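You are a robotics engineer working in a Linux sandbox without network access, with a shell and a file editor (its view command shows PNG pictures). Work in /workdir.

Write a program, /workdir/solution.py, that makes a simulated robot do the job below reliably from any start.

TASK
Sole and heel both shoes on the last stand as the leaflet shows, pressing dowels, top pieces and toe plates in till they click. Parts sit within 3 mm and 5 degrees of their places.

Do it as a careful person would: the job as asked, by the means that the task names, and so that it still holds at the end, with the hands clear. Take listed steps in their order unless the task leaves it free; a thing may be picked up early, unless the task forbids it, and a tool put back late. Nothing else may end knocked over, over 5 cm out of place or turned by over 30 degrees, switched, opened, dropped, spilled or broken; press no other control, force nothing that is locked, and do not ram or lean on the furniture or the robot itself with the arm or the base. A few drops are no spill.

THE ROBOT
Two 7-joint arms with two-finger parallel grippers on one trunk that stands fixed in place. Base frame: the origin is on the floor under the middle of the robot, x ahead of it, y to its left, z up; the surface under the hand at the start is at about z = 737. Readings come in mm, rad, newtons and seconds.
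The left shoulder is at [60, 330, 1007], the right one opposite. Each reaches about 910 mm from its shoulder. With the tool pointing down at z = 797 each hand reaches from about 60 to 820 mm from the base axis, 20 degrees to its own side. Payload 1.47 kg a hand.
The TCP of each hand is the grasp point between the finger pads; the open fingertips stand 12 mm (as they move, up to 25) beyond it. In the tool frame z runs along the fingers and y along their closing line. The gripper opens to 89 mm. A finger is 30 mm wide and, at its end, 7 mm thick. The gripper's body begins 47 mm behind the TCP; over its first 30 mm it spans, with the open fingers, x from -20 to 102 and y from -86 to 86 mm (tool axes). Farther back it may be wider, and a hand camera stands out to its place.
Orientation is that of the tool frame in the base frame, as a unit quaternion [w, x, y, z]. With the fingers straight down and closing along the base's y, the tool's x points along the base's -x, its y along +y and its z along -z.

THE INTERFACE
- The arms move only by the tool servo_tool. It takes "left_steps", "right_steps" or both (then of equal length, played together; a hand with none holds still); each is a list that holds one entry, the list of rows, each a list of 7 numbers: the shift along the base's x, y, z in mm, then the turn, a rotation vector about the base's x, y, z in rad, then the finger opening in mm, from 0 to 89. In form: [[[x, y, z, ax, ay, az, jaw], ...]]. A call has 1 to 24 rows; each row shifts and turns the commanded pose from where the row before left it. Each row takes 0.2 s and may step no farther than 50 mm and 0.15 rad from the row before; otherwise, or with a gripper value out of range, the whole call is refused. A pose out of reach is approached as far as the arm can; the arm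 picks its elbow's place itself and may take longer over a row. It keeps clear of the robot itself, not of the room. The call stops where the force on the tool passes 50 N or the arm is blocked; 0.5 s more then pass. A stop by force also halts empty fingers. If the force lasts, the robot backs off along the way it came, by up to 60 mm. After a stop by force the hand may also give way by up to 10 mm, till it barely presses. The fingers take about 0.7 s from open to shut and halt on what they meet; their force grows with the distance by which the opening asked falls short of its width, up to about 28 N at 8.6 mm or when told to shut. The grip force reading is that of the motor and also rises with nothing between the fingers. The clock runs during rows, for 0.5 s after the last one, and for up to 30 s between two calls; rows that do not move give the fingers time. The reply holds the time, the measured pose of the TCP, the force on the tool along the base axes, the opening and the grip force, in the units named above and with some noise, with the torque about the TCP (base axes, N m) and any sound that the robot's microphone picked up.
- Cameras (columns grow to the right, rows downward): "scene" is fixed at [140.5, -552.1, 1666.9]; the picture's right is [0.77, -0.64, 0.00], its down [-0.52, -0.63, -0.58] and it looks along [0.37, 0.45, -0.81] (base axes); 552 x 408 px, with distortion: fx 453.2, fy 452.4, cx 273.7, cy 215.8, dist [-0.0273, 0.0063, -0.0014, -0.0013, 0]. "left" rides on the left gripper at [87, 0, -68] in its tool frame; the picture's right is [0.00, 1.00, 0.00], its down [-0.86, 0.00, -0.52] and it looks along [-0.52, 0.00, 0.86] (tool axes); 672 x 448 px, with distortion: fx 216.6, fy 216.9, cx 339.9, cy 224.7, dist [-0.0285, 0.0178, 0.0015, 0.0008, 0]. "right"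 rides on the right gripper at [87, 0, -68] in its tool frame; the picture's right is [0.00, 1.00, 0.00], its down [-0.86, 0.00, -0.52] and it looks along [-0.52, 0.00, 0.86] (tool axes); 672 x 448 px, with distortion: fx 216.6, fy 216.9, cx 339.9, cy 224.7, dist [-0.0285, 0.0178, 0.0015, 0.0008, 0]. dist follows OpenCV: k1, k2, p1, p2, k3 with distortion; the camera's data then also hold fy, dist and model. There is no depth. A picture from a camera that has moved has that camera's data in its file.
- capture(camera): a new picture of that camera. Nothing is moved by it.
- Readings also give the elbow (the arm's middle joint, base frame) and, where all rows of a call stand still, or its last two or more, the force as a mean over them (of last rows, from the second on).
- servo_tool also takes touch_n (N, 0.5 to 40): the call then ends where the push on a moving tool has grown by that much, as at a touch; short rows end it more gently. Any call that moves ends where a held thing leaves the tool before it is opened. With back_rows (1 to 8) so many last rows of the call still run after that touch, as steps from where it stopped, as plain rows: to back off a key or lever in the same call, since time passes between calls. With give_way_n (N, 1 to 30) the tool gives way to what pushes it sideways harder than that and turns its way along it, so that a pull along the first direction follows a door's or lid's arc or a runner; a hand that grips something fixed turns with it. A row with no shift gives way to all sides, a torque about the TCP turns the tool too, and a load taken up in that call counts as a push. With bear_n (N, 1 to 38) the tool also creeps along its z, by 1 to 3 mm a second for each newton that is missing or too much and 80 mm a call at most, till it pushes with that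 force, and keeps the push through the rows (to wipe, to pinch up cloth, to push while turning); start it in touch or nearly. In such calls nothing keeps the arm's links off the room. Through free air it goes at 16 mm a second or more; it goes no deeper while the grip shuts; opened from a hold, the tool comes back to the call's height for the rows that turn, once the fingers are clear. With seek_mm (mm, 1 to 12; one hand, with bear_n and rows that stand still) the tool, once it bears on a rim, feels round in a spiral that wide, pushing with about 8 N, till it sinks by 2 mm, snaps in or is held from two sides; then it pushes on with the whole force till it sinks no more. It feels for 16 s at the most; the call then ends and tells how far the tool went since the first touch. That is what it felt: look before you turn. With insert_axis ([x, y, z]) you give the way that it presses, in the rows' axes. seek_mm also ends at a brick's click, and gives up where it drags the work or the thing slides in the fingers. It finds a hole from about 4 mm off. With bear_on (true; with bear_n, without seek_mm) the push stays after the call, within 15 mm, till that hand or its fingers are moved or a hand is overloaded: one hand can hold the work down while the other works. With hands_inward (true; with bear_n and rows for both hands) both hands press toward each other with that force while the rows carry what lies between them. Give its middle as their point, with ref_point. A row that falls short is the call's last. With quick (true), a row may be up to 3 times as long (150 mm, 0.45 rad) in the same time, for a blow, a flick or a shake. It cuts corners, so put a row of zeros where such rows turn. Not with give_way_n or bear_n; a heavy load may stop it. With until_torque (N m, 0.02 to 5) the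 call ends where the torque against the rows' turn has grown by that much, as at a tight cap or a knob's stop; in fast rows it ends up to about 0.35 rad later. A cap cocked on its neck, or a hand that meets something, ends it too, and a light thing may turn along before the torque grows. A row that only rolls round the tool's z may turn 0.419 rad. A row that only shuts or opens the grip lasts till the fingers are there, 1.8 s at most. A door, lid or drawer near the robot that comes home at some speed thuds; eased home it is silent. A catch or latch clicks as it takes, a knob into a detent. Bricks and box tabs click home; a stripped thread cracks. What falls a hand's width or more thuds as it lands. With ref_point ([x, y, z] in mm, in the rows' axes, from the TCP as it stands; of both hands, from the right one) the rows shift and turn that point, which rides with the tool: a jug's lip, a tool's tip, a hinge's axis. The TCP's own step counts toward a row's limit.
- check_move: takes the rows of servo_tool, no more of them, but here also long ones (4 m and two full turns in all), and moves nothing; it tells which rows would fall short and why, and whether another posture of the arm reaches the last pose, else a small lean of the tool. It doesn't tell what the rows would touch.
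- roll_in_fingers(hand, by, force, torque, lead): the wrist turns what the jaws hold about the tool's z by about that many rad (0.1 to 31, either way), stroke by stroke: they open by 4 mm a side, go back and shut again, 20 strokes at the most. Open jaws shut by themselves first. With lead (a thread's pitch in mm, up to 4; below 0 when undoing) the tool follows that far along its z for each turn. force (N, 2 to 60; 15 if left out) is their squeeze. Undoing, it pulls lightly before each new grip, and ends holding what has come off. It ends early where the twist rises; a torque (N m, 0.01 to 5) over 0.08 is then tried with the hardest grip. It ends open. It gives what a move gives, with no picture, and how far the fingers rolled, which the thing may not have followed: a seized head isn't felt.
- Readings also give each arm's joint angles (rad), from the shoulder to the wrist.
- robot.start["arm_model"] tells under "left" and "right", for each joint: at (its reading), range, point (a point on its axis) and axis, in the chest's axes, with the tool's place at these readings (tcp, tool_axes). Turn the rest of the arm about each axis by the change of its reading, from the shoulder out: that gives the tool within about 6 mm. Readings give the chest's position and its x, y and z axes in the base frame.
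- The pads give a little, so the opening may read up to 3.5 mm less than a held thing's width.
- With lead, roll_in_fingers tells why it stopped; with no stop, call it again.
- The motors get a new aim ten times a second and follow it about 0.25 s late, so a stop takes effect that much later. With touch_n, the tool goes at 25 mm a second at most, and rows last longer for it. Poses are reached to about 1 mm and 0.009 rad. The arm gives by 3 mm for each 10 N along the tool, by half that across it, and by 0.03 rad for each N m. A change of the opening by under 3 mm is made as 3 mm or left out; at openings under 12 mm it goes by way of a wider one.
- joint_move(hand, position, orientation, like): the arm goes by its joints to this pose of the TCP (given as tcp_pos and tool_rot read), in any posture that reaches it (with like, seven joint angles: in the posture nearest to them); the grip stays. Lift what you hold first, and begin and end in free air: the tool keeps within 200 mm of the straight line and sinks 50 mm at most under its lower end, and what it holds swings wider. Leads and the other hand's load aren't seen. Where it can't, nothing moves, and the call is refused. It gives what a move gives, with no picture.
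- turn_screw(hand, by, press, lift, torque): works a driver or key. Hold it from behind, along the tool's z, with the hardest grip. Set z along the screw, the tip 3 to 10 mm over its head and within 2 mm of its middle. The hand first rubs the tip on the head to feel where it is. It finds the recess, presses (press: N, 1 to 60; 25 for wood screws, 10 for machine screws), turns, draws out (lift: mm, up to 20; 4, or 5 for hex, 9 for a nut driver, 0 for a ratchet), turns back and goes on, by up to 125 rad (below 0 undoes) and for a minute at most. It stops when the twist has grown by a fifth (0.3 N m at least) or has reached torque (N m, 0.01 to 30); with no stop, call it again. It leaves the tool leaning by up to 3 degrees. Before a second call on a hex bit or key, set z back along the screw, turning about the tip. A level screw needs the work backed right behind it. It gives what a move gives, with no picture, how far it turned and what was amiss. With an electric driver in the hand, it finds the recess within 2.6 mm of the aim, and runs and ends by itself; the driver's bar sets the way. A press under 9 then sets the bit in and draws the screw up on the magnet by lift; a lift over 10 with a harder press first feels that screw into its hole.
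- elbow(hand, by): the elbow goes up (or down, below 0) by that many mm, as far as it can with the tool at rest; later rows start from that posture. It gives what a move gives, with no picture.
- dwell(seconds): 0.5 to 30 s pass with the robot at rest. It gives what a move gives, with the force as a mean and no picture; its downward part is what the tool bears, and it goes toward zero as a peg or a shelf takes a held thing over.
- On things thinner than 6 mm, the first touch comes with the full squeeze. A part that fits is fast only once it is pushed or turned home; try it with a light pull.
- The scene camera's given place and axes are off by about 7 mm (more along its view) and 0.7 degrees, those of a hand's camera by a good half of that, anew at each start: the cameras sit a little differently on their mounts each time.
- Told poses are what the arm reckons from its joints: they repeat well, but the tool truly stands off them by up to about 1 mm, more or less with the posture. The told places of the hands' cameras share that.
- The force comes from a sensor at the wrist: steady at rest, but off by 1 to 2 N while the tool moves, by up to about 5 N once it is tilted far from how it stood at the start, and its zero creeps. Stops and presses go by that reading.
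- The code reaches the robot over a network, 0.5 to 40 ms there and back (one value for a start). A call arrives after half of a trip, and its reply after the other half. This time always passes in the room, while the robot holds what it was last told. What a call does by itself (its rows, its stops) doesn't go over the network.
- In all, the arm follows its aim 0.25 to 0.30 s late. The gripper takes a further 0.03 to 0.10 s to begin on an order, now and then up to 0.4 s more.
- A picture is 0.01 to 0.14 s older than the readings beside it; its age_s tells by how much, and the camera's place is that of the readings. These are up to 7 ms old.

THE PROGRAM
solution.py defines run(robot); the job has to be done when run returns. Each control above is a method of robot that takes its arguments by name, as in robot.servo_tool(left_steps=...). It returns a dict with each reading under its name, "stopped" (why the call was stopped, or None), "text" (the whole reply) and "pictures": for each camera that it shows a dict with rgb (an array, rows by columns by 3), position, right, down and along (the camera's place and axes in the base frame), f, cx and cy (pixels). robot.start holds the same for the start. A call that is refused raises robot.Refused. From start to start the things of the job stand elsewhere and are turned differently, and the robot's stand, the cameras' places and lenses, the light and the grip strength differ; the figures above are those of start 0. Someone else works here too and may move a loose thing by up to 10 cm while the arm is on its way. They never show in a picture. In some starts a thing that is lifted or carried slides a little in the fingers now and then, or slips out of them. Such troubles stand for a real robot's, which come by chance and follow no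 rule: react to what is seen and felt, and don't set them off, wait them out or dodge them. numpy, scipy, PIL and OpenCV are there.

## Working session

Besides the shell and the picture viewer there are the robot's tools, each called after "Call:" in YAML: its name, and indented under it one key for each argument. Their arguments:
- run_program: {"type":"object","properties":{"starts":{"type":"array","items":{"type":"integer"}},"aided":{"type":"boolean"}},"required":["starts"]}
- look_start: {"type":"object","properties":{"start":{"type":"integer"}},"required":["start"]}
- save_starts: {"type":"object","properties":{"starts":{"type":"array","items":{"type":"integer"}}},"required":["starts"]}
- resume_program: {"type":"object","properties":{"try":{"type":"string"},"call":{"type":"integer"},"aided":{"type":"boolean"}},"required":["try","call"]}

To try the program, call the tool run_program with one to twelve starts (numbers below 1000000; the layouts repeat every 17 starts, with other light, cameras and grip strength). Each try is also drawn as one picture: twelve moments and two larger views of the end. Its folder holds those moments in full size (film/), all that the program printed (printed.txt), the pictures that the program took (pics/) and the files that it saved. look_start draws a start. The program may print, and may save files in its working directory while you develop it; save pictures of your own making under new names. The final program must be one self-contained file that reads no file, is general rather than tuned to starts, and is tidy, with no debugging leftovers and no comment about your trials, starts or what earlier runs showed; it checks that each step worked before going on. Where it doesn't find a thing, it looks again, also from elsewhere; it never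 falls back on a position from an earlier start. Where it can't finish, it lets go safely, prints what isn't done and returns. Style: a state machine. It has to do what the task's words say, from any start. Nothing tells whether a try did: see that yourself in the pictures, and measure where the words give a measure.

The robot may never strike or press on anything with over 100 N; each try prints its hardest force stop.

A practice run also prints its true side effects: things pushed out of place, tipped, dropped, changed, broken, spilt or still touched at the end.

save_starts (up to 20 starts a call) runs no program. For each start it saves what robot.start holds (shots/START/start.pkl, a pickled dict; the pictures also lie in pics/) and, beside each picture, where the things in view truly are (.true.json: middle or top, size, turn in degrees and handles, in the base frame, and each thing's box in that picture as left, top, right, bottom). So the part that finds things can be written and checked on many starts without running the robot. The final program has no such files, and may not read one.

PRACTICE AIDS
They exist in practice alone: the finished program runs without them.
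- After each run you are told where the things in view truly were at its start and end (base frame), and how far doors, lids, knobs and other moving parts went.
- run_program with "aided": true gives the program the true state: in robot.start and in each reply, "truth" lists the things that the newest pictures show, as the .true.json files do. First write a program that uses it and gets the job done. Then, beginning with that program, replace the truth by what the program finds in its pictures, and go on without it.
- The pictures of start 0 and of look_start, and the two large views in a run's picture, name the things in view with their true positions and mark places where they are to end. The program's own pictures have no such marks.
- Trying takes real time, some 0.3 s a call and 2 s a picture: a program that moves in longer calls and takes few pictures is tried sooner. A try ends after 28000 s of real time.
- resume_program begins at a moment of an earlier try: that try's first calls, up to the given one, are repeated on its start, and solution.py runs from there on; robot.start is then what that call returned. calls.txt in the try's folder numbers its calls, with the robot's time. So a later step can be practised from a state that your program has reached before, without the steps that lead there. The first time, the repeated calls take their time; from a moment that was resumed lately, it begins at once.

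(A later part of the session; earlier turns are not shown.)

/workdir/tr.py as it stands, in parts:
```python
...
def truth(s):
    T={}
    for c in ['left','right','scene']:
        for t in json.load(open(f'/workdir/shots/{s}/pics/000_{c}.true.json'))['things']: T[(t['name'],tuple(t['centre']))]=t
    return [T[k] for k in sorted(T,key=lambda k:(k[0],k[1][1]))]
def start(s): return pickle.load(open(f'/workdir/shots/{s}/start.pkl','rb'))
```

```bash
cd /workdir && ls -la . src runs && cat src/a_geometry.py src/b_shapes.py
```

```text
.:
total 124
drwxr-xr-x  8 agent agent 4096 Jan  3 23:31 .
drwxr-xr-x 22 root  root  4096 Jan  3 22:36 ..
-rw-r--r--  1 agent agent 2541 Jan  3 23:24 ba.py
-rw-r--r--  1 agent agent 2298 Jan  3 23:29 c1.py
-rw-r--r--  1 agent agent  507 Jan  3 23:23 crop.py
-rw-r--r--  1 agent agent  535 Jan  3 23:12 ex1.py
-rw-r--r--  1 agent agent 1543 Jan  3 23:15 ex2.py
-rw-r--r--  1 agent agent 2194 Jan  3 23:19 ex3.py
-rw-r--r--  1 agent agent 3103 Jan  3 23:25 geo.py
-rw-r--r--  1 agent agent 2984 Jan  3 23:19 lib0.py
-rw-r--r--  1 agent agent  649 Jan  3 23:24 m0.py
-rw-r--r--  1 agent agent 3269 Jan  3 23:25 m1.py
-rw-r--r--  1 agent agent 3548 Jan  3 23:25 m1b.py
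-rw-r--r--  1 agent agent 3399 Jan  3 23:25 m2.py
-rw-r--r--  1 agent agent 2683 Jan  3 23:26 m3.py
-rw-r--r--  1 agent agent  630 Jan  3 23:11 mont.py
-rw-r--r--  1 agent agent 8134 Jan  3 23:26 parts.pkl
drwxr-xr-x  2 agent agent 4096 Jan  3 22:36 pics
drwxr-xr-x  5 agent agent 4096 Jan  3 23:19 runs
-rw-r--r--  1 agent agent 3449 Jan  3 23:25 shoe11.pkl
-rw-r--r--  1 agent agent 3369 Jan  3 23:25 shoe6.pkl
drwxr-xr-x 36 agent agent 4096 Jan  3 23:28 shots
-rw-r--r--  1 agent agent  463 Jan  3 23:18 show.py
-rw-r--r--  1 agent agent 5178 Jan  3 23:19 solution.py
drwxr-xr-x  2 agent agent 4096 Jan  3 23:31 src
drwxr-xr-x  3 agent agent 4096 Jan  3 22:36 start0
-rw-r--r--  1 agent agent 1071 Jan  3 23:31 t1.py
-rw-r--r--  1 agent agent  349 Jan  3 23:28 tr.py
drwxr-xr-x  2 agent agent 4096 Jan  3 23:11 v

runs:
total 20
drwxr-xr-x 5 agent agent 4096 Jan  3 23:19 .
drwxr-xr-x 8 agent agent 4096 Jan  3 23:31 ..
drwxr-xr-x 4 agent agent 4096 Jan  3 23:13 002_start0
drwxr-xr-x 4 agent agent 4096 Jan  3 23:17 003_start0
drwxr-xr-x 4 agent agent 4096 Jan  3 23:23 004_start0

src:
total 40
drwxr-xr-x 2 agent agent  4096 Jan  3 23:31 .
drwxr-xr-x 8 agent agent  4096 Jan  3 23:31 ..
-rw-r--r-- 1 agent agent  2865 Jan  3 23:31 a_geometry.py
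-rw-r--r-- 1 agent agent  9391 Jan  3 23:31 b_shapes.py
-rw-r--r-- 1 agent agent 12585 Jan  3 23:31 c_vision.py
"""Sole and heel the two shoes on the last stand, step by step as the leaflet shows.

Each hand first calibrates its camera on the shoes and surveys its half of the bench.  A state
machine then takes every part through find, grasp, carry, insert, press and verify.  Parts are
found by fitting their outlines to colour edges in the hand cameras' pictures.
Lengths are in mm, angles in degrees, poses are 4 x 4 matrices in the base frame.
"""
import itertools
from collections import namedtuple

import cv2
import numpy as np
from scipy.interpolate import PchipInterpolator
from scipy.spatial.transform import Rotation

# ---------------------------------------------------------------- poses

UP = np.array([0.0, 0.0, 1.0])
inverse = np.linalg.inv


def norm(v):
    return np.linalg.norm(v, axis=-1)


def unit(v):
    return v / (norm(v)[..., None] + 1e-12)


def turn_matrix(vector):
    return cv2.Rodrigues(np.radians(np.asarray(vector, float)))[0]


def turn_vector(matrix):
    return np.degrees(Rotation.from_matrix(matrix[:3, :3]).as_rotvec())


def pose_of(rotation, position):
    pose = np.eye(4)
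    pose[:3, :3], pose[:3, 3] = rotation, position
    return pose


def frame(x=0.0, y=0.0, z=0.0, yaw=0.0, pitch=0.0, roll=0.0):
    rotation = turn_matrix([0, 0, yaw]) @ turn_matrix([0, pitch, 0]) @ turn_matrix([roll, 0, 0])
    return pose_of(rotation, [x, y, z])


def apply(pose, points):
    return np.asarray(points, float) @ pose[:3, :3].T + pose[:3, 3]


def shifted(pose, shift):
    return pose_of(pose[:3, :3], pose[:3, 3] + shift)


def turned(pose, vector, about):
    rotation = turn_matrix(vector)
    return pose_of(rotation, about - rotation @ about) @ pose


def blend(a, b, share):
    rotation = turn_matrix(share * turn_vector(b @ inverse(a))) @ a[:3, :3]
    return pose_of(rotation, a[:3, 3] + share * (b[:3, 3] - a[:3, 3]))


def angle_between(a, b):
    return np.degrees(np.arccos(np.clip(unit(a) @ unit(b), -1, 1)))


def swing(a, b):
    """The shortest turn that takes direction a to direction b."""
    return unit(np.cross(a, b)) * angle_between(a, b)


def yaw_of(pose):
    return np.degrees(np.arctan2(pose[1, 0], pose[0, 0]))


def tilt_of(pose):
    return angle_between(pose[:3, 2], UP)


def grid(*axes):
    return np.array(list(itertools.product(*axes)), float)


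class Box:
    """An obstacle: the box between two corners, given in the axes of a pose."""

    def __init__(self, pose, a, b):
        a, b = np.array(a, float), np.array(b, float)
        self.pose = pose @ frame(*(a + b) / 2)
        self.half = abs(b - a) / 2

    def distance(self, points):
        out = abs((points - self.pose[:3, 3]) @ self.pose[:3, :3]) - self.half
        return norm(np.maximum(out, 0)) + np.minimum(out.max(-1), 0)

    def points(self):
        return apply(self.pose, grid(*[np.linspace(-1, 1, 5)] * 3) * self.half)


# ---------------------------------------------------------------- the things of the job
# A shoe's axes: origin in its rear heel hole, x to the toe, z up.  Outlines are those of the
# right-hand shoe, as rows of (x, least y, greatest y); the left-hand shoe is its mirror image.

SOLE_OUTLINE = [
    (-20.6, -3, 3), (-20, -6.6, 6.6), (-19, -9.2, 9.4), (-17, -12.1, 12.2), (-14, -14.7, 14.8),
    (-10, -17, 17.1), (-5, -19.2, 19.3), (0, -20.8, 21), (10, -23.2, 23.5), (20, -24.6, 25.4),
    (30, -25.4, 26.8), (40, -25.4, 27.6), (50, -24.8, 28), (60, -24, 28.1), (70, -23.6, 28.6),
    (80, -24.4, 29.9), (90, -26.5, 31.9), (100, -29.8, 34.7), (110, -33.3, 37.1),
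    (120, -36.3, 38.6), (130, -38.1, 39), (140, -38.9, 38.6), (150, -39.1, 37.5),
    (160, -38.8, 36.2), (170, -37.6, 33.9), (180, -35.7, 30.7), (190, -33.1, 26.8),
    (200, -29.9, 22.2), (210, -25.8, 16.5), (216, -22.5, 12.1), (220, -19.3, 8.3),
    (222, -16.7, 5.5), (223.5, -13.7, 1.7), (224.4, -8.5, -3)]
CORK_OUTLINE = [
    (130.9, -22.5, 22.8), (132, -24.2, 24.7), (133, -25.1, 25.5), (135, -25.7, 26.2),
    (140, -26.2, 26), (147, -26.4, 25.4), (154, -26.4, 24.4), (161, -26, 23.2), (168, -25.2, 21.4),
    (175, -23.9, 19.3), (182, -22, 16.5), (188, -20.3, 14.1), (191, -19, 12.5), (192, -18.1, 11.6),
    (193, -16, 9.5)]
HEEL_OUTLINE = [(x, -y, y) for x, y in [
    (-18.1, 1.5), (-17.5, 5), (-16, 9), (-14, 12.1), (-11, 15.2), (-7, 17.8), (-2, 19.8), (4, 21.6),
    (12, 23.3), (20, 24.6), (28, 25.7), (36, 26.5), (43, 27), (45, 26.5), (46, 25)]]
PLATE_OUTLINE = [(x, -y, y) for x, y in [
    (-9.3, 19.7), (-7, 19.7), (-3, 19.4), (-1, 19), (1, 18.3), (3, 17.1), (5, 15.6), (7, 13.4),
    (8.5, 11.2), (10, 8.1), (11, 4.8), (11.4, 1.5)]]
DOWEL_HOLES = (0.0, 30.0)
TOE_HOLE = (209.0, -4.1)
WAIST = (51.0, 125.0)                     # the shoe rises between these two x
RISE = 15.0
SLOPE = np.degrees(np.arctan2(RISE, WAIST[1] - WAIST[0]))
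SHOE_SPACING = 120.0
SHOE_HEIGHT = 124.5                       # heel seat over the bench
MAT_HEIGHT, RAIL_HEIGHT = 6.0, 18.0
MIRROR = {"right": 1, "left": -1}

# Colours are (warmth, greenness, brightness) against the bench's: see tone_of.
Colour = namedtuple("Colour", "middle spread")
# A grip: the point between the pads, the closing line's yaw and the face's pitch there, the
# width, how far the fingertips reach below that point, and how unwelcome the grip is.
Grip = namedtuple("Grip", "at yaw pitch width bite cost")


def rise(x):
    return np.interp(x, WAIST, (0.0, RISE))


def outline(rows, mirror=1, shift=0.0):
    """The smooth, counter-clockwise loop through rows of (x, least y, greatest y)."""
    rows = np.array(rows, float)
    x = np.interp(np.arange(0, len(rows) - 0.9, 1 / 3), np.arange(len(rows)), rows[:, 0])
    y = PchipInterpolator(rows[:, 0], rows[:, 1:])(x)
    loop = np.r_[np.c_[x, y[:, 0]], np.c_[x, y[:, 1]][::-1]]
    return (loop * [1, mirror] + [0, shift])[::mirror]


def rectangle(x0, x1, y0, y1):
    return np.array([[x0, y0], [x1, y0], [x1, y1], [x0, y1]], float)


def circle(x, y, radius, count=24):
    angle = np.linspace(0, 2 * np.pi, count, endpoint=False)
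    return np.c_[x + radius * np.cos(angle), y + radius * np.sin(angle)]


def along_loop(loop, step, least, carried=None):
    """Evenly spaced points of a loop (or of values carried along it) and its outward normals."""
    sides = np.roll(loop, -1, 0) - loop
    lengths = norm(sides) + 1e-9
    ends = np.cumsum(lengths)
    count = int(max(least, ends[-1] / step))
    at = (np.arange(count) + 0.5) * ends[-1] / count
    i = np.searchsorted(ends, at)
    share = ((at - ends[i]) / lengths[i] + 1)[:, None]
    values = loop if carried is None else carried
    points = values[i] + share * (np.roll(values, -1, 0)[i] - values[i])
    return points, unit(np.c_[sides[i, 1], -sides[i, 0]])


def grown(loop, by):
    points, normals = along_loop(loop, 1.0, 12)
    return points + by * normals


class Shape:
    """What is known of a thing's form and colour, in its own axes."""

    def __init__(self, cloud, colour, grips):
        self.cloud, self.colour, self.grips = cloud, colour, grips
        self.low, self.high = cloud.min(0), cloud.max(0)
        self.middle = (self.low + self.high) / 2
        self.radius = norm(cloud - self.middle).max()

    def centre(self, pose):
        return apply(pose, self.middle)

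    def box(self, pose):
        return Box(pose, self.low, self.high)


class Sheet(Shape):
    """A flat or bent sheet, known by the edges of its upper face."""

    def __init__(self, loops, holes, thick, colour, grips=(), bent=False, step=2.0):
        self.loops, self.holes, self.thick = loops, holes, thick
        height = rise if bent else np.zeros_like
        samples = [along_loop(loop, step, 10) for loop in loops + [h[::-1] for h in holes]]
        flat, normal = (np.concatenate(s) for s in zip(*samples))

        def lifted(xy):
            return np.c_[xy, height(xy[:, 0])]

        self.rim = lifted(flat)
        self.ahead = lifted(flat + 0.2 * np.c_[-normal[:, 1], normal[:, 0]])
        self.inner = lifted(flat - 2.5 * normal)
        super().__init__(np.r_[self.rim, self.rim - thick * UP], colour, grips)

    def contour(self, view, pose):
        """The points that show as edges, their outward normals in the picture, and weights."""
        rim, ahead, inner, foot = view.project(
            apply(pose, [self.rim, self.ahead, self.inner, self.rim - self.thick * UP]))
        normal = unit(ahead - rim)[:, ::-1] * [1, -1]
        normal *= np.sign(((rim - inner) * normal).sum(1))[:, None]
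        wall = ((foot - rim) * normal).sum(1)
        return self.rim, normal, np.where((wall > 0.3) & (wall < 2.2), 0.3, 1.0)


class Solid(Shape):
    """A small convex body, known by its silhouette; rests are the pitches it can lie at."""

    def __init__(self, layers, colour, grips, rests, peg=0.0):
        self.corners = np.concatenate([np.c_[loop, np.full(len(loop), z)] for loop, z in layers])
        self.rests = rests
        self.inner = 0.5 * (self.corners + self.corners.mean(0))
        foot = self.corners[:, 2].min() - peg
        super().__init__(np.r_[self.corners, [foot * UP]], colour, grips)
        self.middle = (self.corners.min(0) + self.corners.max(0)) / 2

    def contour(self, view, pose):
        seen = view.project(apply(pose, self.corners))
        hull = cv2.convexHull(seen.astype(np.float32), returnPoints=False)[:, 0]
        points, normal = along_loop(seen[hull], np.inf, 64, self.corners[hull])
        return points, normal, np.ones(len(points))


def stand_shape():
    loops, holes = [], []
    for mirror in MIRROR.values():
        y = -mirror * SHOE_SPACING / 2
        loops.append(grown(outline(SOLE_OUTLINE, mirror, y), -0.15))
        holes += [circle(x, y, 4.05) for x in DOWEL_HOLES]
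        holes += [circle(TOE_HOLE[0], y + mirror * TOE_HOLE[1], 2.8),
                  rectangle(53.1, 120.9, y - 8.25, y + 8.25),
                  grown(outline(CORK_OUTLINE, mirror, y), 0.65)]
    return Sheet(loops, holes, 4.0, Colour((0.78, -0.03, 0.1), (0.2, 0.12, 0.8)), bent=True, step=4.0)


def sole_shape(mirror):
    holes = HEEL_HOLES + [circle(TOE_HOLE[0], mirror * TOE_HOLE[1], 2.9)]
    grips = [Grip((68, mirror * 2.7, rise(68)), 90, -SLOPE, 54.5, 4.5, 0),
             Grip((138, 0, RISE), 90, 0, 77.8, 4.5, 30)]
    return Sheet([outline(SOLE_OUTLINE, mirror)], holes, 5.0,
                 Colour((0.63, 0.08, 0.4), (0.15, 0.1, 0.7)), grips, bent=True, step=3.0)


def cork_shape(mirror):
    grips = [Grip((162, mirror * -3.0, 0), 0, 0, 62.2, 2.4, 0),
             Grip((140, 0, 0), 90, 0, 52.3, 2.8, 25)]
    return Sheet([outline(CORK_OUTLINE, mirror)], [], 4.0,
                 Colour((0.78, 0.07, 0.15), (0.16, 0.1, 0.7)), grips)


HEEL_HOLES = [circle(x, 0, 4.2) for x in DOWEL_HOLES]
HEEL_GRIPS = [Grip((14, 0, 0), 0, 0, 64.0, 4.5, 0), Grip((40, 0, 0), 90, 0, 54.0, 4.8, 35)]
STAND = stand_shape()
SOLES = {side: sole_shape(mirror) for side, mirror in MIRROR.items()}
CORKS = {side: cork_shape(mirror) for side, mirror in MIRROR.items()}
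SHANK = Sheet([rectangle(-33.6, 33.6, -7.4, 7.4)], [], 3.5,
              Colour((-0.04, -0.07, 0.2), (0.14, 0.09, 1.2)), [Grip((0, 0, 0), 90, 0, 14.8, 2.2, 0)])
DARK_LIFT = Sheet([outline(HEEL_OUTLINE)], HEEL_HOLES, 6.0,
                  Colour((0.55, -0.2, -0.4), (0.24, 0.11, 0.7)), HEEL_GRIPS)
PALE_LIFT = Sheet([outline(HEEL_OUTLINE)], HEEL_HOLES, 6.0,
                  Colour((0.36, 0.09, 0.6), (0.15, 0.1, 0.7)), HEEL_GRIPS)
TOP_PIECE = Sheet([outline(HEEL_OUTLINE)], [], 9.0,
                  Colour((-0.03, -0.08, -0.55), (0.13, 0.08, 0.7)), HEEL_GRIPS)
DOWEL = Solid([(circle(0, 0, r), z) for r, z in ((2.6, 20), (4, 18.5), (4, -18.5), (2.6, -20))],
              Colour((0.52, 0.06, 0.1), (0.22, 0.13, 0.9)), [], rests=(0, 90))
TOE_PLATE = Solid([(outline(PLATE_OUTLINE), z) for z in (0, -4)],
                  Colour((1.2, 0.62, 0.1), (0.6, 0.36, 1.5)),
                  [Grip((-5.5, 0, 0), 90, 0, 39.5, 3.6, 0), Grip((1, 0, 0), 0, 0, 20.7, 3.6, 5)],
                  rests=(0, 49, -53, 180), peg=12.0)
MAT = Sheet([rectangle(-160, 160, -155, 155)], [], MAT_HEIGHT,
            Colour((-0.42, 0.04, -0.3), (0.17, 0.12, 0.8)), step=8.0)
LEAFLET = Sheet([rectangle(0, 315, -210, 210)], [], 0.0,
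                Colour((0.03, -0.09, 0.85), (0.15, 0.1, 0.4)), step=10.0)
LEAFLET_LEAN = -60.0
```

```bash
cd /workdir && cat src/c_vision.py && cat t1.py lib0.py show.py mont.py tr.py
```

```text
# ---------------------------------------------------------------- seeing

Sighting = namedtuple("Sighting", "pose quality seen")


def tone_of(rgb):
    log = np.log(np.maximum(rgb, 0) + 6.0)
    red, green, blue = log[..., 0], log[..., 1], log[..., 2]
    return np.stack([red - blue, 2 * green - red - blue, (red + green + blue) / 3], -1)


def bench_tone(rgb):
    """The tone of the grey-green bench and walls, which fill most of a wide view."""
    tone = tone_of(cv2.blur(rgb, (3, 3))[:380:3, ::3].astype(np.float32)).reshape(-1, 3)
    level = np.median(tone[:, 2])
    grey = (abs(tone[:, 0]) < 0.3) & (tone[:, 1] > 0) & (abs(tone[:, 2] - level) < 0.6)
    return np.median(tone[grey] if grey.any() else tone, 0)


def likeness(tone, colour):
    off = (tone - np.float32(colour.middle)) / np.float32(colour.spread)
    return 1 / (1 + (off * off).sum(-1) ** 2)


def sample(image, uv, method=cv2.INTER_LINEAR):
    uv = np.clip(uv, -50, 2000).astype(np.float32)
    if uv.ndim == 2:
        return cv2.remap(image, uv[None], None, method)[0]
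    return cv2.remap(image, uv, None, method)


def tip_reach(opening):
    """How far the fingertips stand beyond the TCP; the fingers swing on 55 mm links."""
    return np.sqrt(55.0 ** 2 - (opening / 2 - 8.94) ** 2) - 29.7


def finger_blocks(opening):
    """Point sets, in the tool's axes, whose hulls cover the gripper in its own camera."""
    half, tip = opening / 2, tip_reach(opening)
    blocks = [grid((-38, 38), (-55, 55), (-78, -90))]
    for side in (-1, 1):
        pad = np.r_[grid((-15, 15), (half, half + 7.5), (tip,)),
                    grid((-15, 15), (half, half + 11), (tip - 18, tip - 40))]
        links = np.r_[grid((-17, 17), (half + 2, half + 16), (tip - 39,)),
                      grid((-17, 17), (half + 40,), (tip - 58,)),
                      grid((-17, 17), (10, 60), (-80,))]
        blocks += [pad * [1, side, 1], links * [1, side, 1]]
    return blocks


class View:
    """A picture from a hand camera; fix is the camera's true pose in its told one."""

    def __init__(self, picture, fix, grey, tool, opening):
        self.rgb = np.ascontiguousarray(picture["rgb"], np.float32)
        self.tone = tone_of(cv2.GaussianBlur(self.rgb, (0, 0), 0.7)) - grey
        axes = np.column_stack([picture[k] for k in ("right", "down", "along")])
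        self.told = pose_of(Rotation.from_matrix(axes).as_matrix(), picture["position"])
        self.pose = self.told @ fix
        self.focal = np.array([picture["f"], picture.get("fy", picture["f"])])
        self.middle = np.array([picture["cx"], picture["cy"]])
        self.lens = np.array(picture.get("dist", np.zeros(5)), float)
        self.tool, self.opening = tool, opening
        self.clear = np.ones(self.rgb.shape[:2], np.float32)
        self.hide([apply(tool, block) for block in finger_blocks(opening)])

    def project(self, points):
        local = (points - self.pose[:3, 3]) @ self.pose[:3, :3]
        depth = np.maximum(local[..., 2], 1.0)
        x, y = local[..., 0] / depth, local[..., 1] / depth
        r = np.minimum(x * x + y * y, 5.0)
        k1, k2, p1, p2, k3 = self.lens
        gain = 1 + r * (k1 + r * (k2 + r * k3)) + 2 * np.clip(p1 * y + p2 * x, -0.02, 0.02)
        return np.stack([x * gain + p2 * r, y * gain + p1 * r], -1) * self.focal + self.middle

    def on_level(self, uv, z):
        """The point at height z that shows at the pixel uv."""
        plain = (np.array(uv, float) - self.middle) / self.focal
        plain = cv2.undistortPoints(plain.reshape(1, 1, 2), np.eye(3), self.lens).ravel()
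        ray = self.pose[:3, :3] @ np.r_[plain, 1]
        return self.pose[:3, 3] + ray * (z - self.pose[2, 3]) / min(ray[2], -1e-3)

    def scale(self, point):
        """Pixels to the mm at a point."""
        return self.focal[0] / max((point - self.pose[:3, 3]) @ self.pose[:3, 2], 40.0)

    def hide(self, blocks):
        """Mark as unseen whatever lies behind the hulls of these point sets."""
        for points in blocks:
            points = points[(points - self.pose[:3, 3]) @ self.pose[:3, 2] > 8]
            if len(points) > 2:
                hull = cv2.convexHull(self.project(points).round().astype(np.int32))
                cv2.fillConvexPoly(self.clear, hull, 0)
                cv2.polylines(self.clear, [hull], True, 0, 2)
        return self


def find_edges(view, shape, pose, reach):
    """Look along the contour's normals, reach pixels each way, for the edge of the shape.

    Gives the contour's points, where they were found, their normals, their weights (nought where
    no edge shows) and which of them are in sight.
    """
    points, normal, weight = shape.contour(view, pose)
    at = view.project(apply(pose, points))
    steps = np.arange(-reach - 2, reach + 2.01, 0.5)
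    lines = at[:, None] + steps[:, None] * normal[:, None]
    aside = normal[:, None, ::-1] * [0.8, -0.8]
    rgb = sum(sample(view.rgb, lines + k * aside, cv2.INTER_CUBIC) for k in (-1, 0, 1)) / 3
    inner = view.project(apply(pose, shape.inner))
    tones = sample(view.tone, inner)
    own = (likeness(tones, shape.colour) > 0.3) & (sample(view.clear, inner) > 0.9)
    colour = shape.colour
    if isinstance(shape, Sheet) and own.sum() > 8:
        colour = Colour(np.median(tones[own], 0), np.array(colour.spread) * [1, 1, 0.8])
    like = likeness(sample(view.tone, lines), colour)
    slope = norm(rgb[:, 4:] - rgb[:, :-4])
    before, peak, after = slope[:, 1:-3], slope[:, 2:-2], slope[:, 3:-1]
    score = like[:, :-8] * (1 - 0.6 * like[:, 8:]) * peak / (peak + 20)
    score *= (peak >= before) & (peak >= after) & (peak > 7)
    steps = steps[4:-4]
    best = np.arange(len(at)), np.argmax(score * np.exp(-0.7 * (steps / reach) ** 2), 1)
    bend = np.maximum(2 * peak[best] - before[best] - after[best], 1e-3)
    offset = steps[best[1]] + np.clip(0.25 * (after[best] - before[best]) / bend, -0.3, 0.3)
    found = at + offset[:, None] * normal
    in_sight = np.minimum(sample(view.clear, at + 2 * normal), sample(view.clear, at - 2 * normal)) > 0.9
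    weight = weight * np.clip((score[best] - 0.04) / 0.12, 0, 1) * (sample(view.clear, found) > 0.9)
    return points, found, normal, weight * in_sight, in_sight


def edge_slopes(view, points, normal):
    """How fast points move along their normals in the picture as they move in space."""
    at = view.project(points)
    moved = view.project(points + 0.1 * np.eye(3)[:, None])
    return at, 10 * ((moved - at) * normal).sum(2).T


def fit(shape, views, guess, slack, reach=3.0, axes=np.eye(3)):
    """Fit a shape's pose to the edges in the views, starting up to reach mm off.

    slack tells how far the pose may be from the guess: three shifts and three turns, along the
    columns of axes.  The last view is taken as exact; the others may each be a little off.
    """
    size = 7 + 3 * (len(views) - 1)
    stiffness = 1 / np.r_[slack, 0.25, [0.4] * (size - 7)] ** 2
    state, pose, start = np.zeros(size), guess, shape.centre(guess)
    for share in (1.0, 0.7, 0.45, 0.25, 0.0, 0.0):
        rows, misses, weights, widths, sights = [], [], [], [], []
        for i, view in enumerate(reversed(views)):
            own = slice(4 + 3 * i, 7 + 3 * i)
            placed = shifted(pose, state[own]) if i else pose
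            pixels = np.clip(np.round(share * reach * view.scale(start)), 2, 24)
            points, found, normal, weight, in_sight = find_edges(view, shape, placed, pixels)
            points = apply(placed, points)
            at, slopes = edge_slopes(view, points, normal)
            row = np.zeros((len(points), size))
            row[:, :3] = slopes @ axes
            row[:, 3:6] = np.radians(np.cross(points - shape.centre(placed), slopes)) @ axes
            row[:, 6] = 1
            if i:
                row[:, own] = slopes
            rows.append(row)
            misses.append(((found - at) * normal).sum(1) - state[6])
            weights.append(weight)
            widths.append(np.full(len(points), 0.3 * pixels))
            sights.append(in_sight)
        rows, misses, weights, widths, sights = map(
            np.concatenate, (rows, misses, weights, widths, sights))
        step = np.zeros(size)
        for _ in range(4):
            trust = weights / (1 + ((misses - rows @ step) / widths) ** 2) / np.maximum(widths, 0.8) ** 2
            step = np.linalg.solve(rows.T @ (rows * trust[:, None]) + np.diag(stiffness),
                                   rows.T @ (trust * misses) - stiffness * state)
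        state += step
        pose = shifted(turned(pose, axes @ step[3:6], shape.centre(pose)), axes @ step[:3])
    hits = np.minimum(weights / 0.3, 1) / (1 + ((misses - rows @ step) / 0.9) ** 4)
    return Sighting(pose, hits.sum() / (sights.sum() + 3), sights.mean())


def sheet_guesses(shape, view, plane, radius, yaws, count):
    """The best places for a sheet's upper face in a plane, within radius of its origin."""
    cell = max(1.0, shape.radius / 40, radius / 130)
    half = int(shape.radius / cell) + 5
    span = int(radius / cell) + half
    y, x = np.mgrid[-span:span + 1, -span:span + 1] * cell
    uv = view.project(apply(plane, np.dstack([x, y, 0 * x])))
    field = sample((likeness(view.tone, shape.colour) - 0.5) * view.clear, uv)
    scores = []
    for yaw in yaws:
        spin = turn_matrix([0, 0, yaw])[:2, :2]
        mask = np.zeros((2 * half + 1,) * 2, np.uint8)
        for loops, value in ((shape.loops, 1), (shape.holes, 0)):
            for loop in loops:
                corners = ((loop - shape.middle[:2]) @ spin.T / cell + half) * 16
                cv2.fillPoly(mask, [corners.round().astype(np.int32)], value, shift=4)
        ring = cv2.dilate(mask, np.ones((7, 7), np.uint8)) - mask
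        template = np.float32(mask / mask.sum() - ring / ring.sum())
        scores.append(cv2.matchTemplate(field, template, cv2.TM_CCORR))
    which, score = np.argmax(scores, 0), np.max(scores, 0)
    guesses = []
    while len(guesses) < count and score.max() > 0.12:
        row, column = np.unravel_index(np.argmax(score), score.shape)
        x, y = (np.array([column, row]) - span + half) * cell
        middle = frame(*-shape.middle - shape.thick / 2 * UP)
        guesses.append(plane @ frame(x, y, 0, yaws[which[row, column]]) @ middle)
        cv2.circle(score, (int(column), int(row)), int(15 / cell), 0, -1)
    return guesses


def solid_spots(shape, view, z):
    """Points at height z that show as patches of the shape's colour and about its size."""
    mask = np.uint8((likeness(view.tone, shape.colour) > 0.4) & (view.clear > 0))
    _, _, stats, middles = cv2.connectedComponentsWithStats(mask)
    spots = []
    for area, middle in zip(stats[1:, cv2.CC_STAT_AREA], middles[1:]):
        if area >= 10:
            spot = view.on_level(middle, z)
            if 25 < area / view.scale(spot) ** 2 < 1500:
                spots.append(spot)
    return spots


def calibrate(sightings, fix, stand, touch):
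    """The camera's fix and the stand's pose that agree best with all the views of the stand.

    sightings are pairs of a view and the stand's pose as fitted in it; touch is the heel seat's
    height as felt, or None.
    """
    edges = [(view,) + find_edges(view, STAND, pose, 2)[:4] for view, pose in sightings]

    def unpack(x):
        return fix @ pose_of(turn_matrix(x[3:6]), x[:3]), stand @ frame(*x[6:10])

    def misses(x):
        new_fix, new_stand = unpack(x)
        parts = []
        for (view, points, found, normal, weight), error in zip(edges, x[10:].reshape(-1, 6)):
            view.pose = view.told @ new_fix @ pose_of(turn_matrix(error[3:]), error[:3])
            parts.append(((view.project(apply(new_stand, points)) - found) * normal).sum(1) * weight)
        beliefs = np.r_[new_fix[:3, 3] / 7, turn_vector(new_fix) / 0.5,
                        (x[10:].reshape(-1, 6) / [0.3, 0.3, 0.3, 0.1, 0.1, 0.1]).ravel(),
                        0.0 if touch is None else (new_stand[2, 3] - touch) / 0.15]
        return np.concatenate(parts), beliefs

    x = np.zeros(10 + 6 * len(edges))
    for _ in range(5):
        seen, beliefs = misses(x)
        now = np.r_[seen, beliefs]
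        slopes = np.stack([np.concatenate(misses(x + 0.01 * e)) - now for e in np.eye(len(x))], 1) * 100
        width = max(0.5, 2 * np.median(abs(seen[seen != 0])))
        trust = np.r_[2 / (1 + (seen / width) ** 2), np.ones(len(beliefs))]
        x -= np.linalg.solve(slopes.T @ (slopes * trust[:, None]), slopes.T @ (trust * now))
    new_fix, new_stand = unpack(x)
    misses(x)
    return new_fix, new_stand


import glob,time,sys
for f in sorted(glob.glob('src/[abc]_*.py')): exec(open(f).read())
from tr import *
from mont import mont
np.set_printoptions(precision=2,suppress=True,linewidth=200)
def toolpose(d,h):
    q=d[h+'_tool_rot']; return pose_of(Rotation.from_quat([*q[1:],q[0]]).as_matrix(),d[h+'_tcp_pos'])
def mk(d,h,fix=np.eye(4),grey=None): return View(d['pictures'][h],fix,bench_tone(d['pictures'][h]['rgb']) if grey is None else grey,toolpose(d,h),d[h+'_opening'])
def draw(im,v,shape,pose,c=(0,255,0),sc=1):
    for p in v.project(apply(pose,shape.contour(v,pose)[0])): cv2.circle(im,tuple(((p+.5)*sc-.5).round().astype(int)),0,c,-1)
if __name__=='__main__':
  ims=[]
  for s in range(34):
    d=start(s); out=[]
    for h in('left','right'):
        t=time.time(); v=mk(d,h)
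        S=[fit(STAND,[v],g,[20,20,15,.7,.7,8],14) for g in sheet_guesses(STAND,v,frame(550,0,869),330,np.arange(0,360,6),2)]
        b=max(S,key=lambda s:s.quality); out.append(f'{b.pose[:3,3]} {yaw_of(b.pose):.1f} q{b.quality:.2f} s{b.seen:.2f} {time.time()-t:.1f}s')
    print(s,*out)
import numpy as np, cv2, pickle, time
from scipy.spatial.transform import Rotation as Rot
np.set_printoptions(precision=2,suppress=True,linewidth=200)
def quatR(q): return Rot.from_quat([q[1],q[2],q[3],q[0]]).as_matrix()
DOWN=np.diag([-1.,1.,-1.])
def Rz(a): return Rot.from_rotvec([0,0,np.radians(a)]).as_matrix()
def Ry(a): return Rot.from_rotvec([0,np.radians(a),0]).as_matrix()
def Rx(a): return Rot.from_rotvec([np.radians(a),0,0]).as_matrix()
def K(p): return np.array([[p['f'],0,p['cx']],[0,p.get('fy',p['f']),p['cy']],[0,0,1]])
def ray(p,uv):
    n=cv2.undistortPoints(np.array(uv,float).reshape(-1,1,2),K(p),np.array(p['dist'],float)).reshape(-1,2)
    return n[:,:1]*np.array(p['right'])+n[:,1:]*np.array(p['down'])+np.array(p['along'])
def onz(p,uv,z):
    r=ray(p,uv); o=np.array(p['position']); return o+r*((z-o[2])/r[:,2:])
class Bot:
    def __init__(s,robot):
        s.r=robot; s.last=robot.start; s.jaw={h:min(89,robot.start[h+'_opening']) for h in('left','right')}; s.n=0; s.log=[]
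    def pose(s,h): return np.array(s.last[h+'_tcp_pos']),quatR(s.last[h+'_tool_rot'])
    def move(s,h,p=None,R=None,jaw=None,step=40,rstep=0.14,hold=0,**kw):
        p0,R0=s.pose(h)
        p=p0 if p is None else np.array(p,float); R=R0 if R is None else R
        if jaw is not None: s.jaw[h]=jaw
        d=p-p0; w=Rot.from_matrix(R@R0.T).as_rotvec()
        n=int(max(1,np.ceil(np.linalg.norm(d)/step),np.ceil(np.linalg.norm(w)/rstep)))
        rows=[[*(d/n),*(w/n),s.jaw[h]]]*n+[[0,0,0,0,0,0,s.jaw[h]]]*hold
        rows=[[float(x) for x in r] for r in rows]
        for i in range(0,len(rows),24):
            s.last=s.r.servo_tool(**{h+'_steps':[rows[i:i+24]]},**kw)
            if s.last['stopped']: print('STOP',s.last['stopped']); break
        p1,R1=s.pose(h)
        print(h,'t',s.last['clock'],'at',p1,'err',p1-p,'rerr',np.degrees(Rot.from_matrix(R1@R.T).as_rotvec()),'F',s.last[h+'_contact_force'],'open',s.last[h+'_opening'],s.last[h+'_grip_force'],list(s.last.get('pictures',{})))
        return s.last
    def cap(s,c,name=None):
        r=s.r.capture(camera=c); 
        r=dict(s.last,**r)
        s.n+=1
        pickle.dump(r,open(f'cap_{s.n:03d}_{c}_{name or ""}.pkl','wb'))
        return r

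    def look(s,h,target,dist,R,name=None):
        """put target on the ray that is 5 deg above the camera axis"""
        cam=np.array([87,0,-68.]); al=np.array([-0.42,0,0.907])
        s.move(h,np.array(target)-R@(cam+dist*al),R,hold=3); return s.cap(h,name)

    def raw(s,h,rows,**kw):
        s.last=s.r.servo_tool(**{h+'_steps':[[[float(x) for x in r]+[s.jaw[h]] for r in rows]]},**kw)
        p,R=s.pose(h); print('raw',rows[0],len(rows),kw,'t',s.last['clock'],p,s.last[h+'_tool_rot'],'F',s.last[h+'_contact_force'],s.last['stopped'],s.extra()); return s.last
    def extra(s):
        return {k:v for k,v in s.last.items() if not(k.startswith('left_') or k.startswith('right_') or k in('stopped','text','clock','chest position','chest axes','pictures','truth'))}
import sys,glob,pickle,cv2
from mont import mont
def load(run,n):
    f=glob.glob(f'runs/{run}*/cap_{int(n):03d}*')[0]; r=pickle.load(open(f,'rb')); return r
if __name__=='__main__':
    run=sys.argv[1]; cols=int(sys.argv[2]); sc=float(sys.argv[3])
    ims=[]
    for n in sys.argv[4:]:
        r=load(run,n); im=list(r['pictures'].values())[0]['rgb'][:,:,::-1].copy(); cv2.putText(im,n,(5,20),0,0.7,(0,255,255),2); ims.append(im)
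    mont(ims,cols,'v/a.png',sc)
import sys, cv2, numpy as np
def mont(files, cols, out, scale=1.0):
    ims=[cv2.imread(f) if isinstance(f,str) else f for f in files]
    ims=[cv2.resize(i,None,fx=scale,fy=scale,interpolation=cv2.INTER_CUBIC if scale>1 else cv2.INTER_AREA) for i in ims]
    h=max(i.shape[0] for i in ims); w=max(i.shape[1] for i in ims)
    rows=(len(ims)+cols-1)//cols
    M=np.zeros((rows*h,cols*w,3),np.uint8)
    for k,i in enumerate(ims):
        M[(k//cols)*h:(k//cols)*h+i.shape[0],(k%cols)*w:(k%cols)*w+i.shape[1]]=i
    cv2.imwrite(out,M)
if __name__=='__main__':
    mont(sys.argv[4:],int(sys.argv[2]),sys.argv[1],float(sys.argv[3]))
import json,pickle
def truth(s):
    T={}
    for c in ['left','right','scene']:
        for t in json.load(open(f'/workdir/shots/{s}/pics/000_{c}.true.json'))['things']: T[(t['name'],tuple(t['centre']))]=t
    return [T[k] for k in sorted(T,key=lambda k:(k[0],k[1][1]))]
def start(s): return pickle.load(open(f'/workdir/shots/{s}/start.pkl','rb'))
```

View /workdir/start0/pics/000_scene.png

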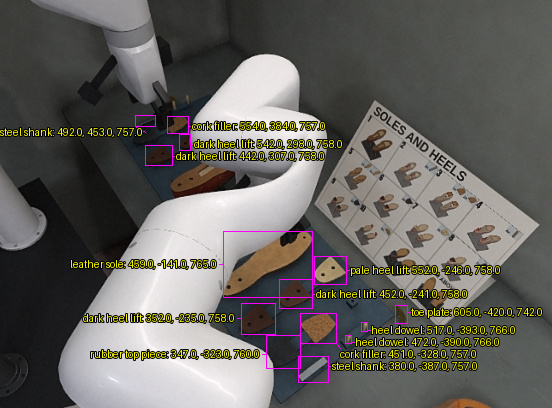

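View /workdir/start0/pics/000_right.png

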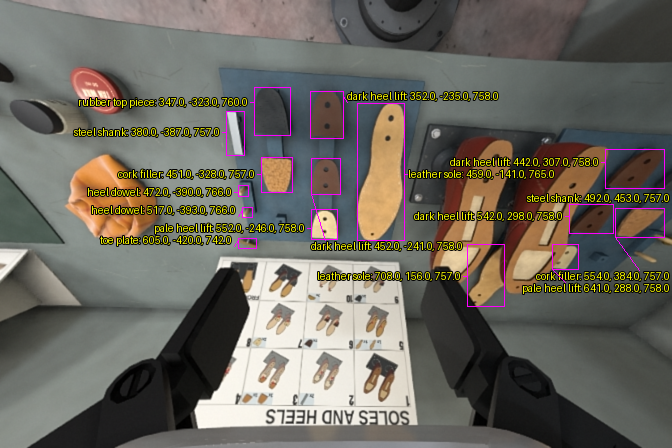

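View /workdir/start0/pics/000_left.png

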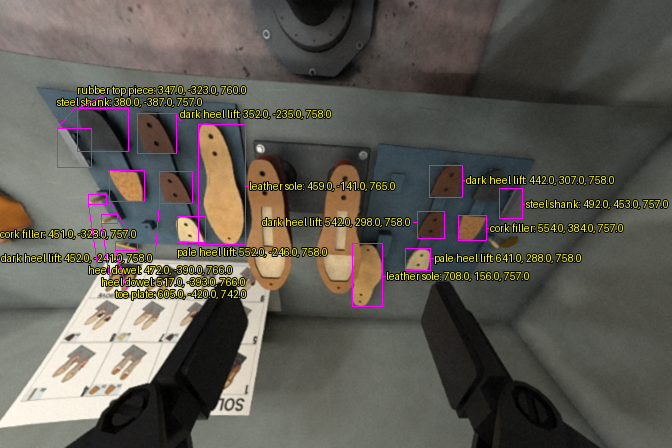

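```bash
cd /workdir && python3 -c "
from tr import *
import json
for t in truth(0): print({k:v for k,v in t.items() if k!='box'})
d=start(0); print(d.keys()); print(d['arm_model'])
"; ls runs/004_start0 | head -5; ls v | head -50
```

```text
{'name': 'cork filler', 'centre': [451.0, -328.0, 757.0], 'size': [62.0, 52.0, 4.0], 'yaw': -3.0, 'tilt': 0, 'foot_top_z': [755.0, 759.0]}
{'name': 'cork filler', 'centre': [554.0, 384.0, 757.0], 'size': [62.0, 52.0, 4.0], 'yaw': -5.0, 'tilt': 0, 'foot_top_z': [755.0, 759.0]}
{'name': 'dark heel lift', 'centre': [452.0, -241.0, 758.0], 'size': [64.0, 54.0, 6.0], 'yaw': -3.0, 'tilt': 0, 'foot_top_z': [755.0, 761.0]}
{'name': 'dark heel lift', 'centre': [352.0, -235.0, 758.0], 'size': [64.0, 54.0, 6.0], 'yaw': -3.0, 'tilt': 0, 'foot_top_z': [755.0, 761.0]}
{'name': 'dark heel lift', 'centre': [542.0, 298.0, 758.0], 'size': [64.0, 54.0, 6.0], 'yaw': -5.0, 'tilt': 0, 'foot_top_z': [755.0, 761.0]}
{'name': 'dark heel lift', 'centre': [442.0, 307.0, 758.0], 'size': [64.0, 54.0, 6.0], 'yaw': -5.0, 'tilt': 0, 'foot_top_z': [755.0, 761.0]}
{'name': 'heel dowel', 'centre': [517.0, -393.0, 766.0], 'size': [8.0, 8.0, 40.0], 'yaw': -3.0, 'tilt': 0, 'foot_top_z': [746.0, 786.0]}
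{'name': 'heel dowel', 'centre': [472.0, -390.0, 766.0], 'size': [8.0, 8.0, 40.0], 'yaw': -3.0, 'tilt': 0, 'foot_top_z': [746.0, 786.0]}
{'name': 'leather sole', 'centre': [459.0, -141.0, 765.0], 'size': [245.0, 78.0, 20.0], 'yaw': -3.0, 'tilt': 0, 'foot_top_z': [755.0, 775.0]}
{'name': 'leather sole', 'centre': [708.0, 156.0, 757.0], 'size': [245.0, 78.0, 20.0], 'yaw': 176.0, 'tilt': 12, 'foot_top_z': [733.0, 782.0]}
{'name': 'pale heel lift', 'centre': [552.0, -246.0, 758.0], 'size': [64.0, 54.0, 6.0], 'yaw': -3.0, 'tilt': 0, 'foot_top_z': [755.0, 761.0]}
{'name': 'pale heel lift', 'centre': [641.0, 288.0, 758.0], 'size': [64.0, 54.0, 6.0], 'yaw': -5.0, 'tilt': 0, 'foot_top_z': [755.0, 761.0]}
{'name': 'rubber top piece', 'centre': [347.0, -323.0, 760.0], 'size': [64.0, 54.0, 9.0], 'yaw': -3.0, 'tilt': 0, 'foot_top_z': [755.0, 764.0]}
{'name': 'steel shank', 'centre': [380.0, -387.0, 757.0], 'size': [67.0, 15.0, 4.0], 'yaw': -3.0, 'tilt': 0, 'foot_top_z': [755.0, 759.0]}
{'name': 'steel shank', 'centre': [492.0, 453.0, 757.0], 'size': [67.0, 15.0, 4.0], 'yaw': -5.0, 'tilt': 0, 'foot_top_z': [755.0, 759.0]}
{'name': 'toe plate', 'centre': [605.0, -420.0, 742.0], 'size': [21.0, 40.0, 16.0], 'yaw': -34.0, 'tilt': 49, 'foot_top_z': [728.0, 757.0]}
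dict_keys(['stopped', 'text', 'clock', 'left_tcp_pos', 'left_tool_rot', 'left_contact_force', 'left_ft_torque', 'left_opening', 'left_grip_force', 'left_joint angles', 'left_elbow', 'right_tcp_pos', 'right_tool_rot', 'right_contact_force', 'right_ft_torque', 'right_opening', 'right_grip_force', 'right_joint angles', 'right_elbow', 'chest position', 'chest axes', 'pictures', 'arm_model'])
{'left': {'at': [0.85573, -0.25656, -0.17925, 1.90189, -0.04538, 1.49208, -2.45673], 'range': [[-3.05433, 3.05433], [-2.02458, 2.05949], [-3.05433, 3.05433], [-0.05236, 3.15905], [-3.05433, 3.05433], [-1.65806, 3.10669], [-3.05433, 3.05433]], 'point': [[60.0, 330.0, 0.0], [60.0, 330.0, 0.0], [11.3, 386.1, 283.4], [51.1, 354.5, 296.5], [322.3, 137.2, 346.8], [322.3, 137.2, 346.8], [381.1, 89.1, 249.9]], 'axis': [[0.0, 0.0, -1.0], [0.755, 0.6557, 0.0], [0.1663, -0.1915, -0.9673], [0.6298, 0.7755, -0.0453], [-0.7716, 0.6312, 0.0784], [0.6332, 0.774, 0.0], [-0.0002, 0.0001, 1.0]], 'slides': [False, False, False, False, False, False, False], 'tcp': [381.2, 89.1, 100.1], 'tool_axes': [[-1.0, 0.0008, -0.0002], [0.0008, 1.0, -0.0001], [0.0002, -0.0001, -1.0]]}, 'right': {'at': [1.13115, -0.50719, -0.63321, 2.10993, -0.29409, 1.46067, -2.54591], 'range': [[-3.05433, 3.05433], [-2.02458, 2.05949], [-3.05433, 3.05433], [-0.05236, 3.15905], [-3.05433, 3.05433], [-1.65806, 3.10669], [-3.05433, 3.05433]], 'point': [[60.0, -330.0, 0.0], [60.0, -330.0, 0.0], [-0.6, -458.8, 256.1], [43.3, -438.5, 276.7], [344.7, -261.7, 311.7], [344.7, -261.7, 311.7], [407.4, -219.3, 214.5]], 'axis': [[0.0, 0.0, 1.0], [-0.9049, 0.4256, 0.0], [-0.2067, -0.4395, 0.8741], [-0.5094, 0.8111, 0.2874], [0.823, 0.5568, -0.1129], [-0.5604, 0.8282, -0.0006], [-0.0022, -0.0022, -1.0]], 'slides': [False, False, False, False, False,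 False, False], 'tcp': [407.1, -219.7, 64.7], 'tool_axes': [[-1.0, 0.0008, 0.0022], [0.0008, 1.0, -0.0022], [-0.0022, -0.0022, -1.0]]}}
calls.txt
cap_001_right_shoe.pkl
cap_002_right_shoe.pkl
cap_003_right_shoe.pkl
cap_004_right_shoe.pkl
a.png
b.png
c.png
```

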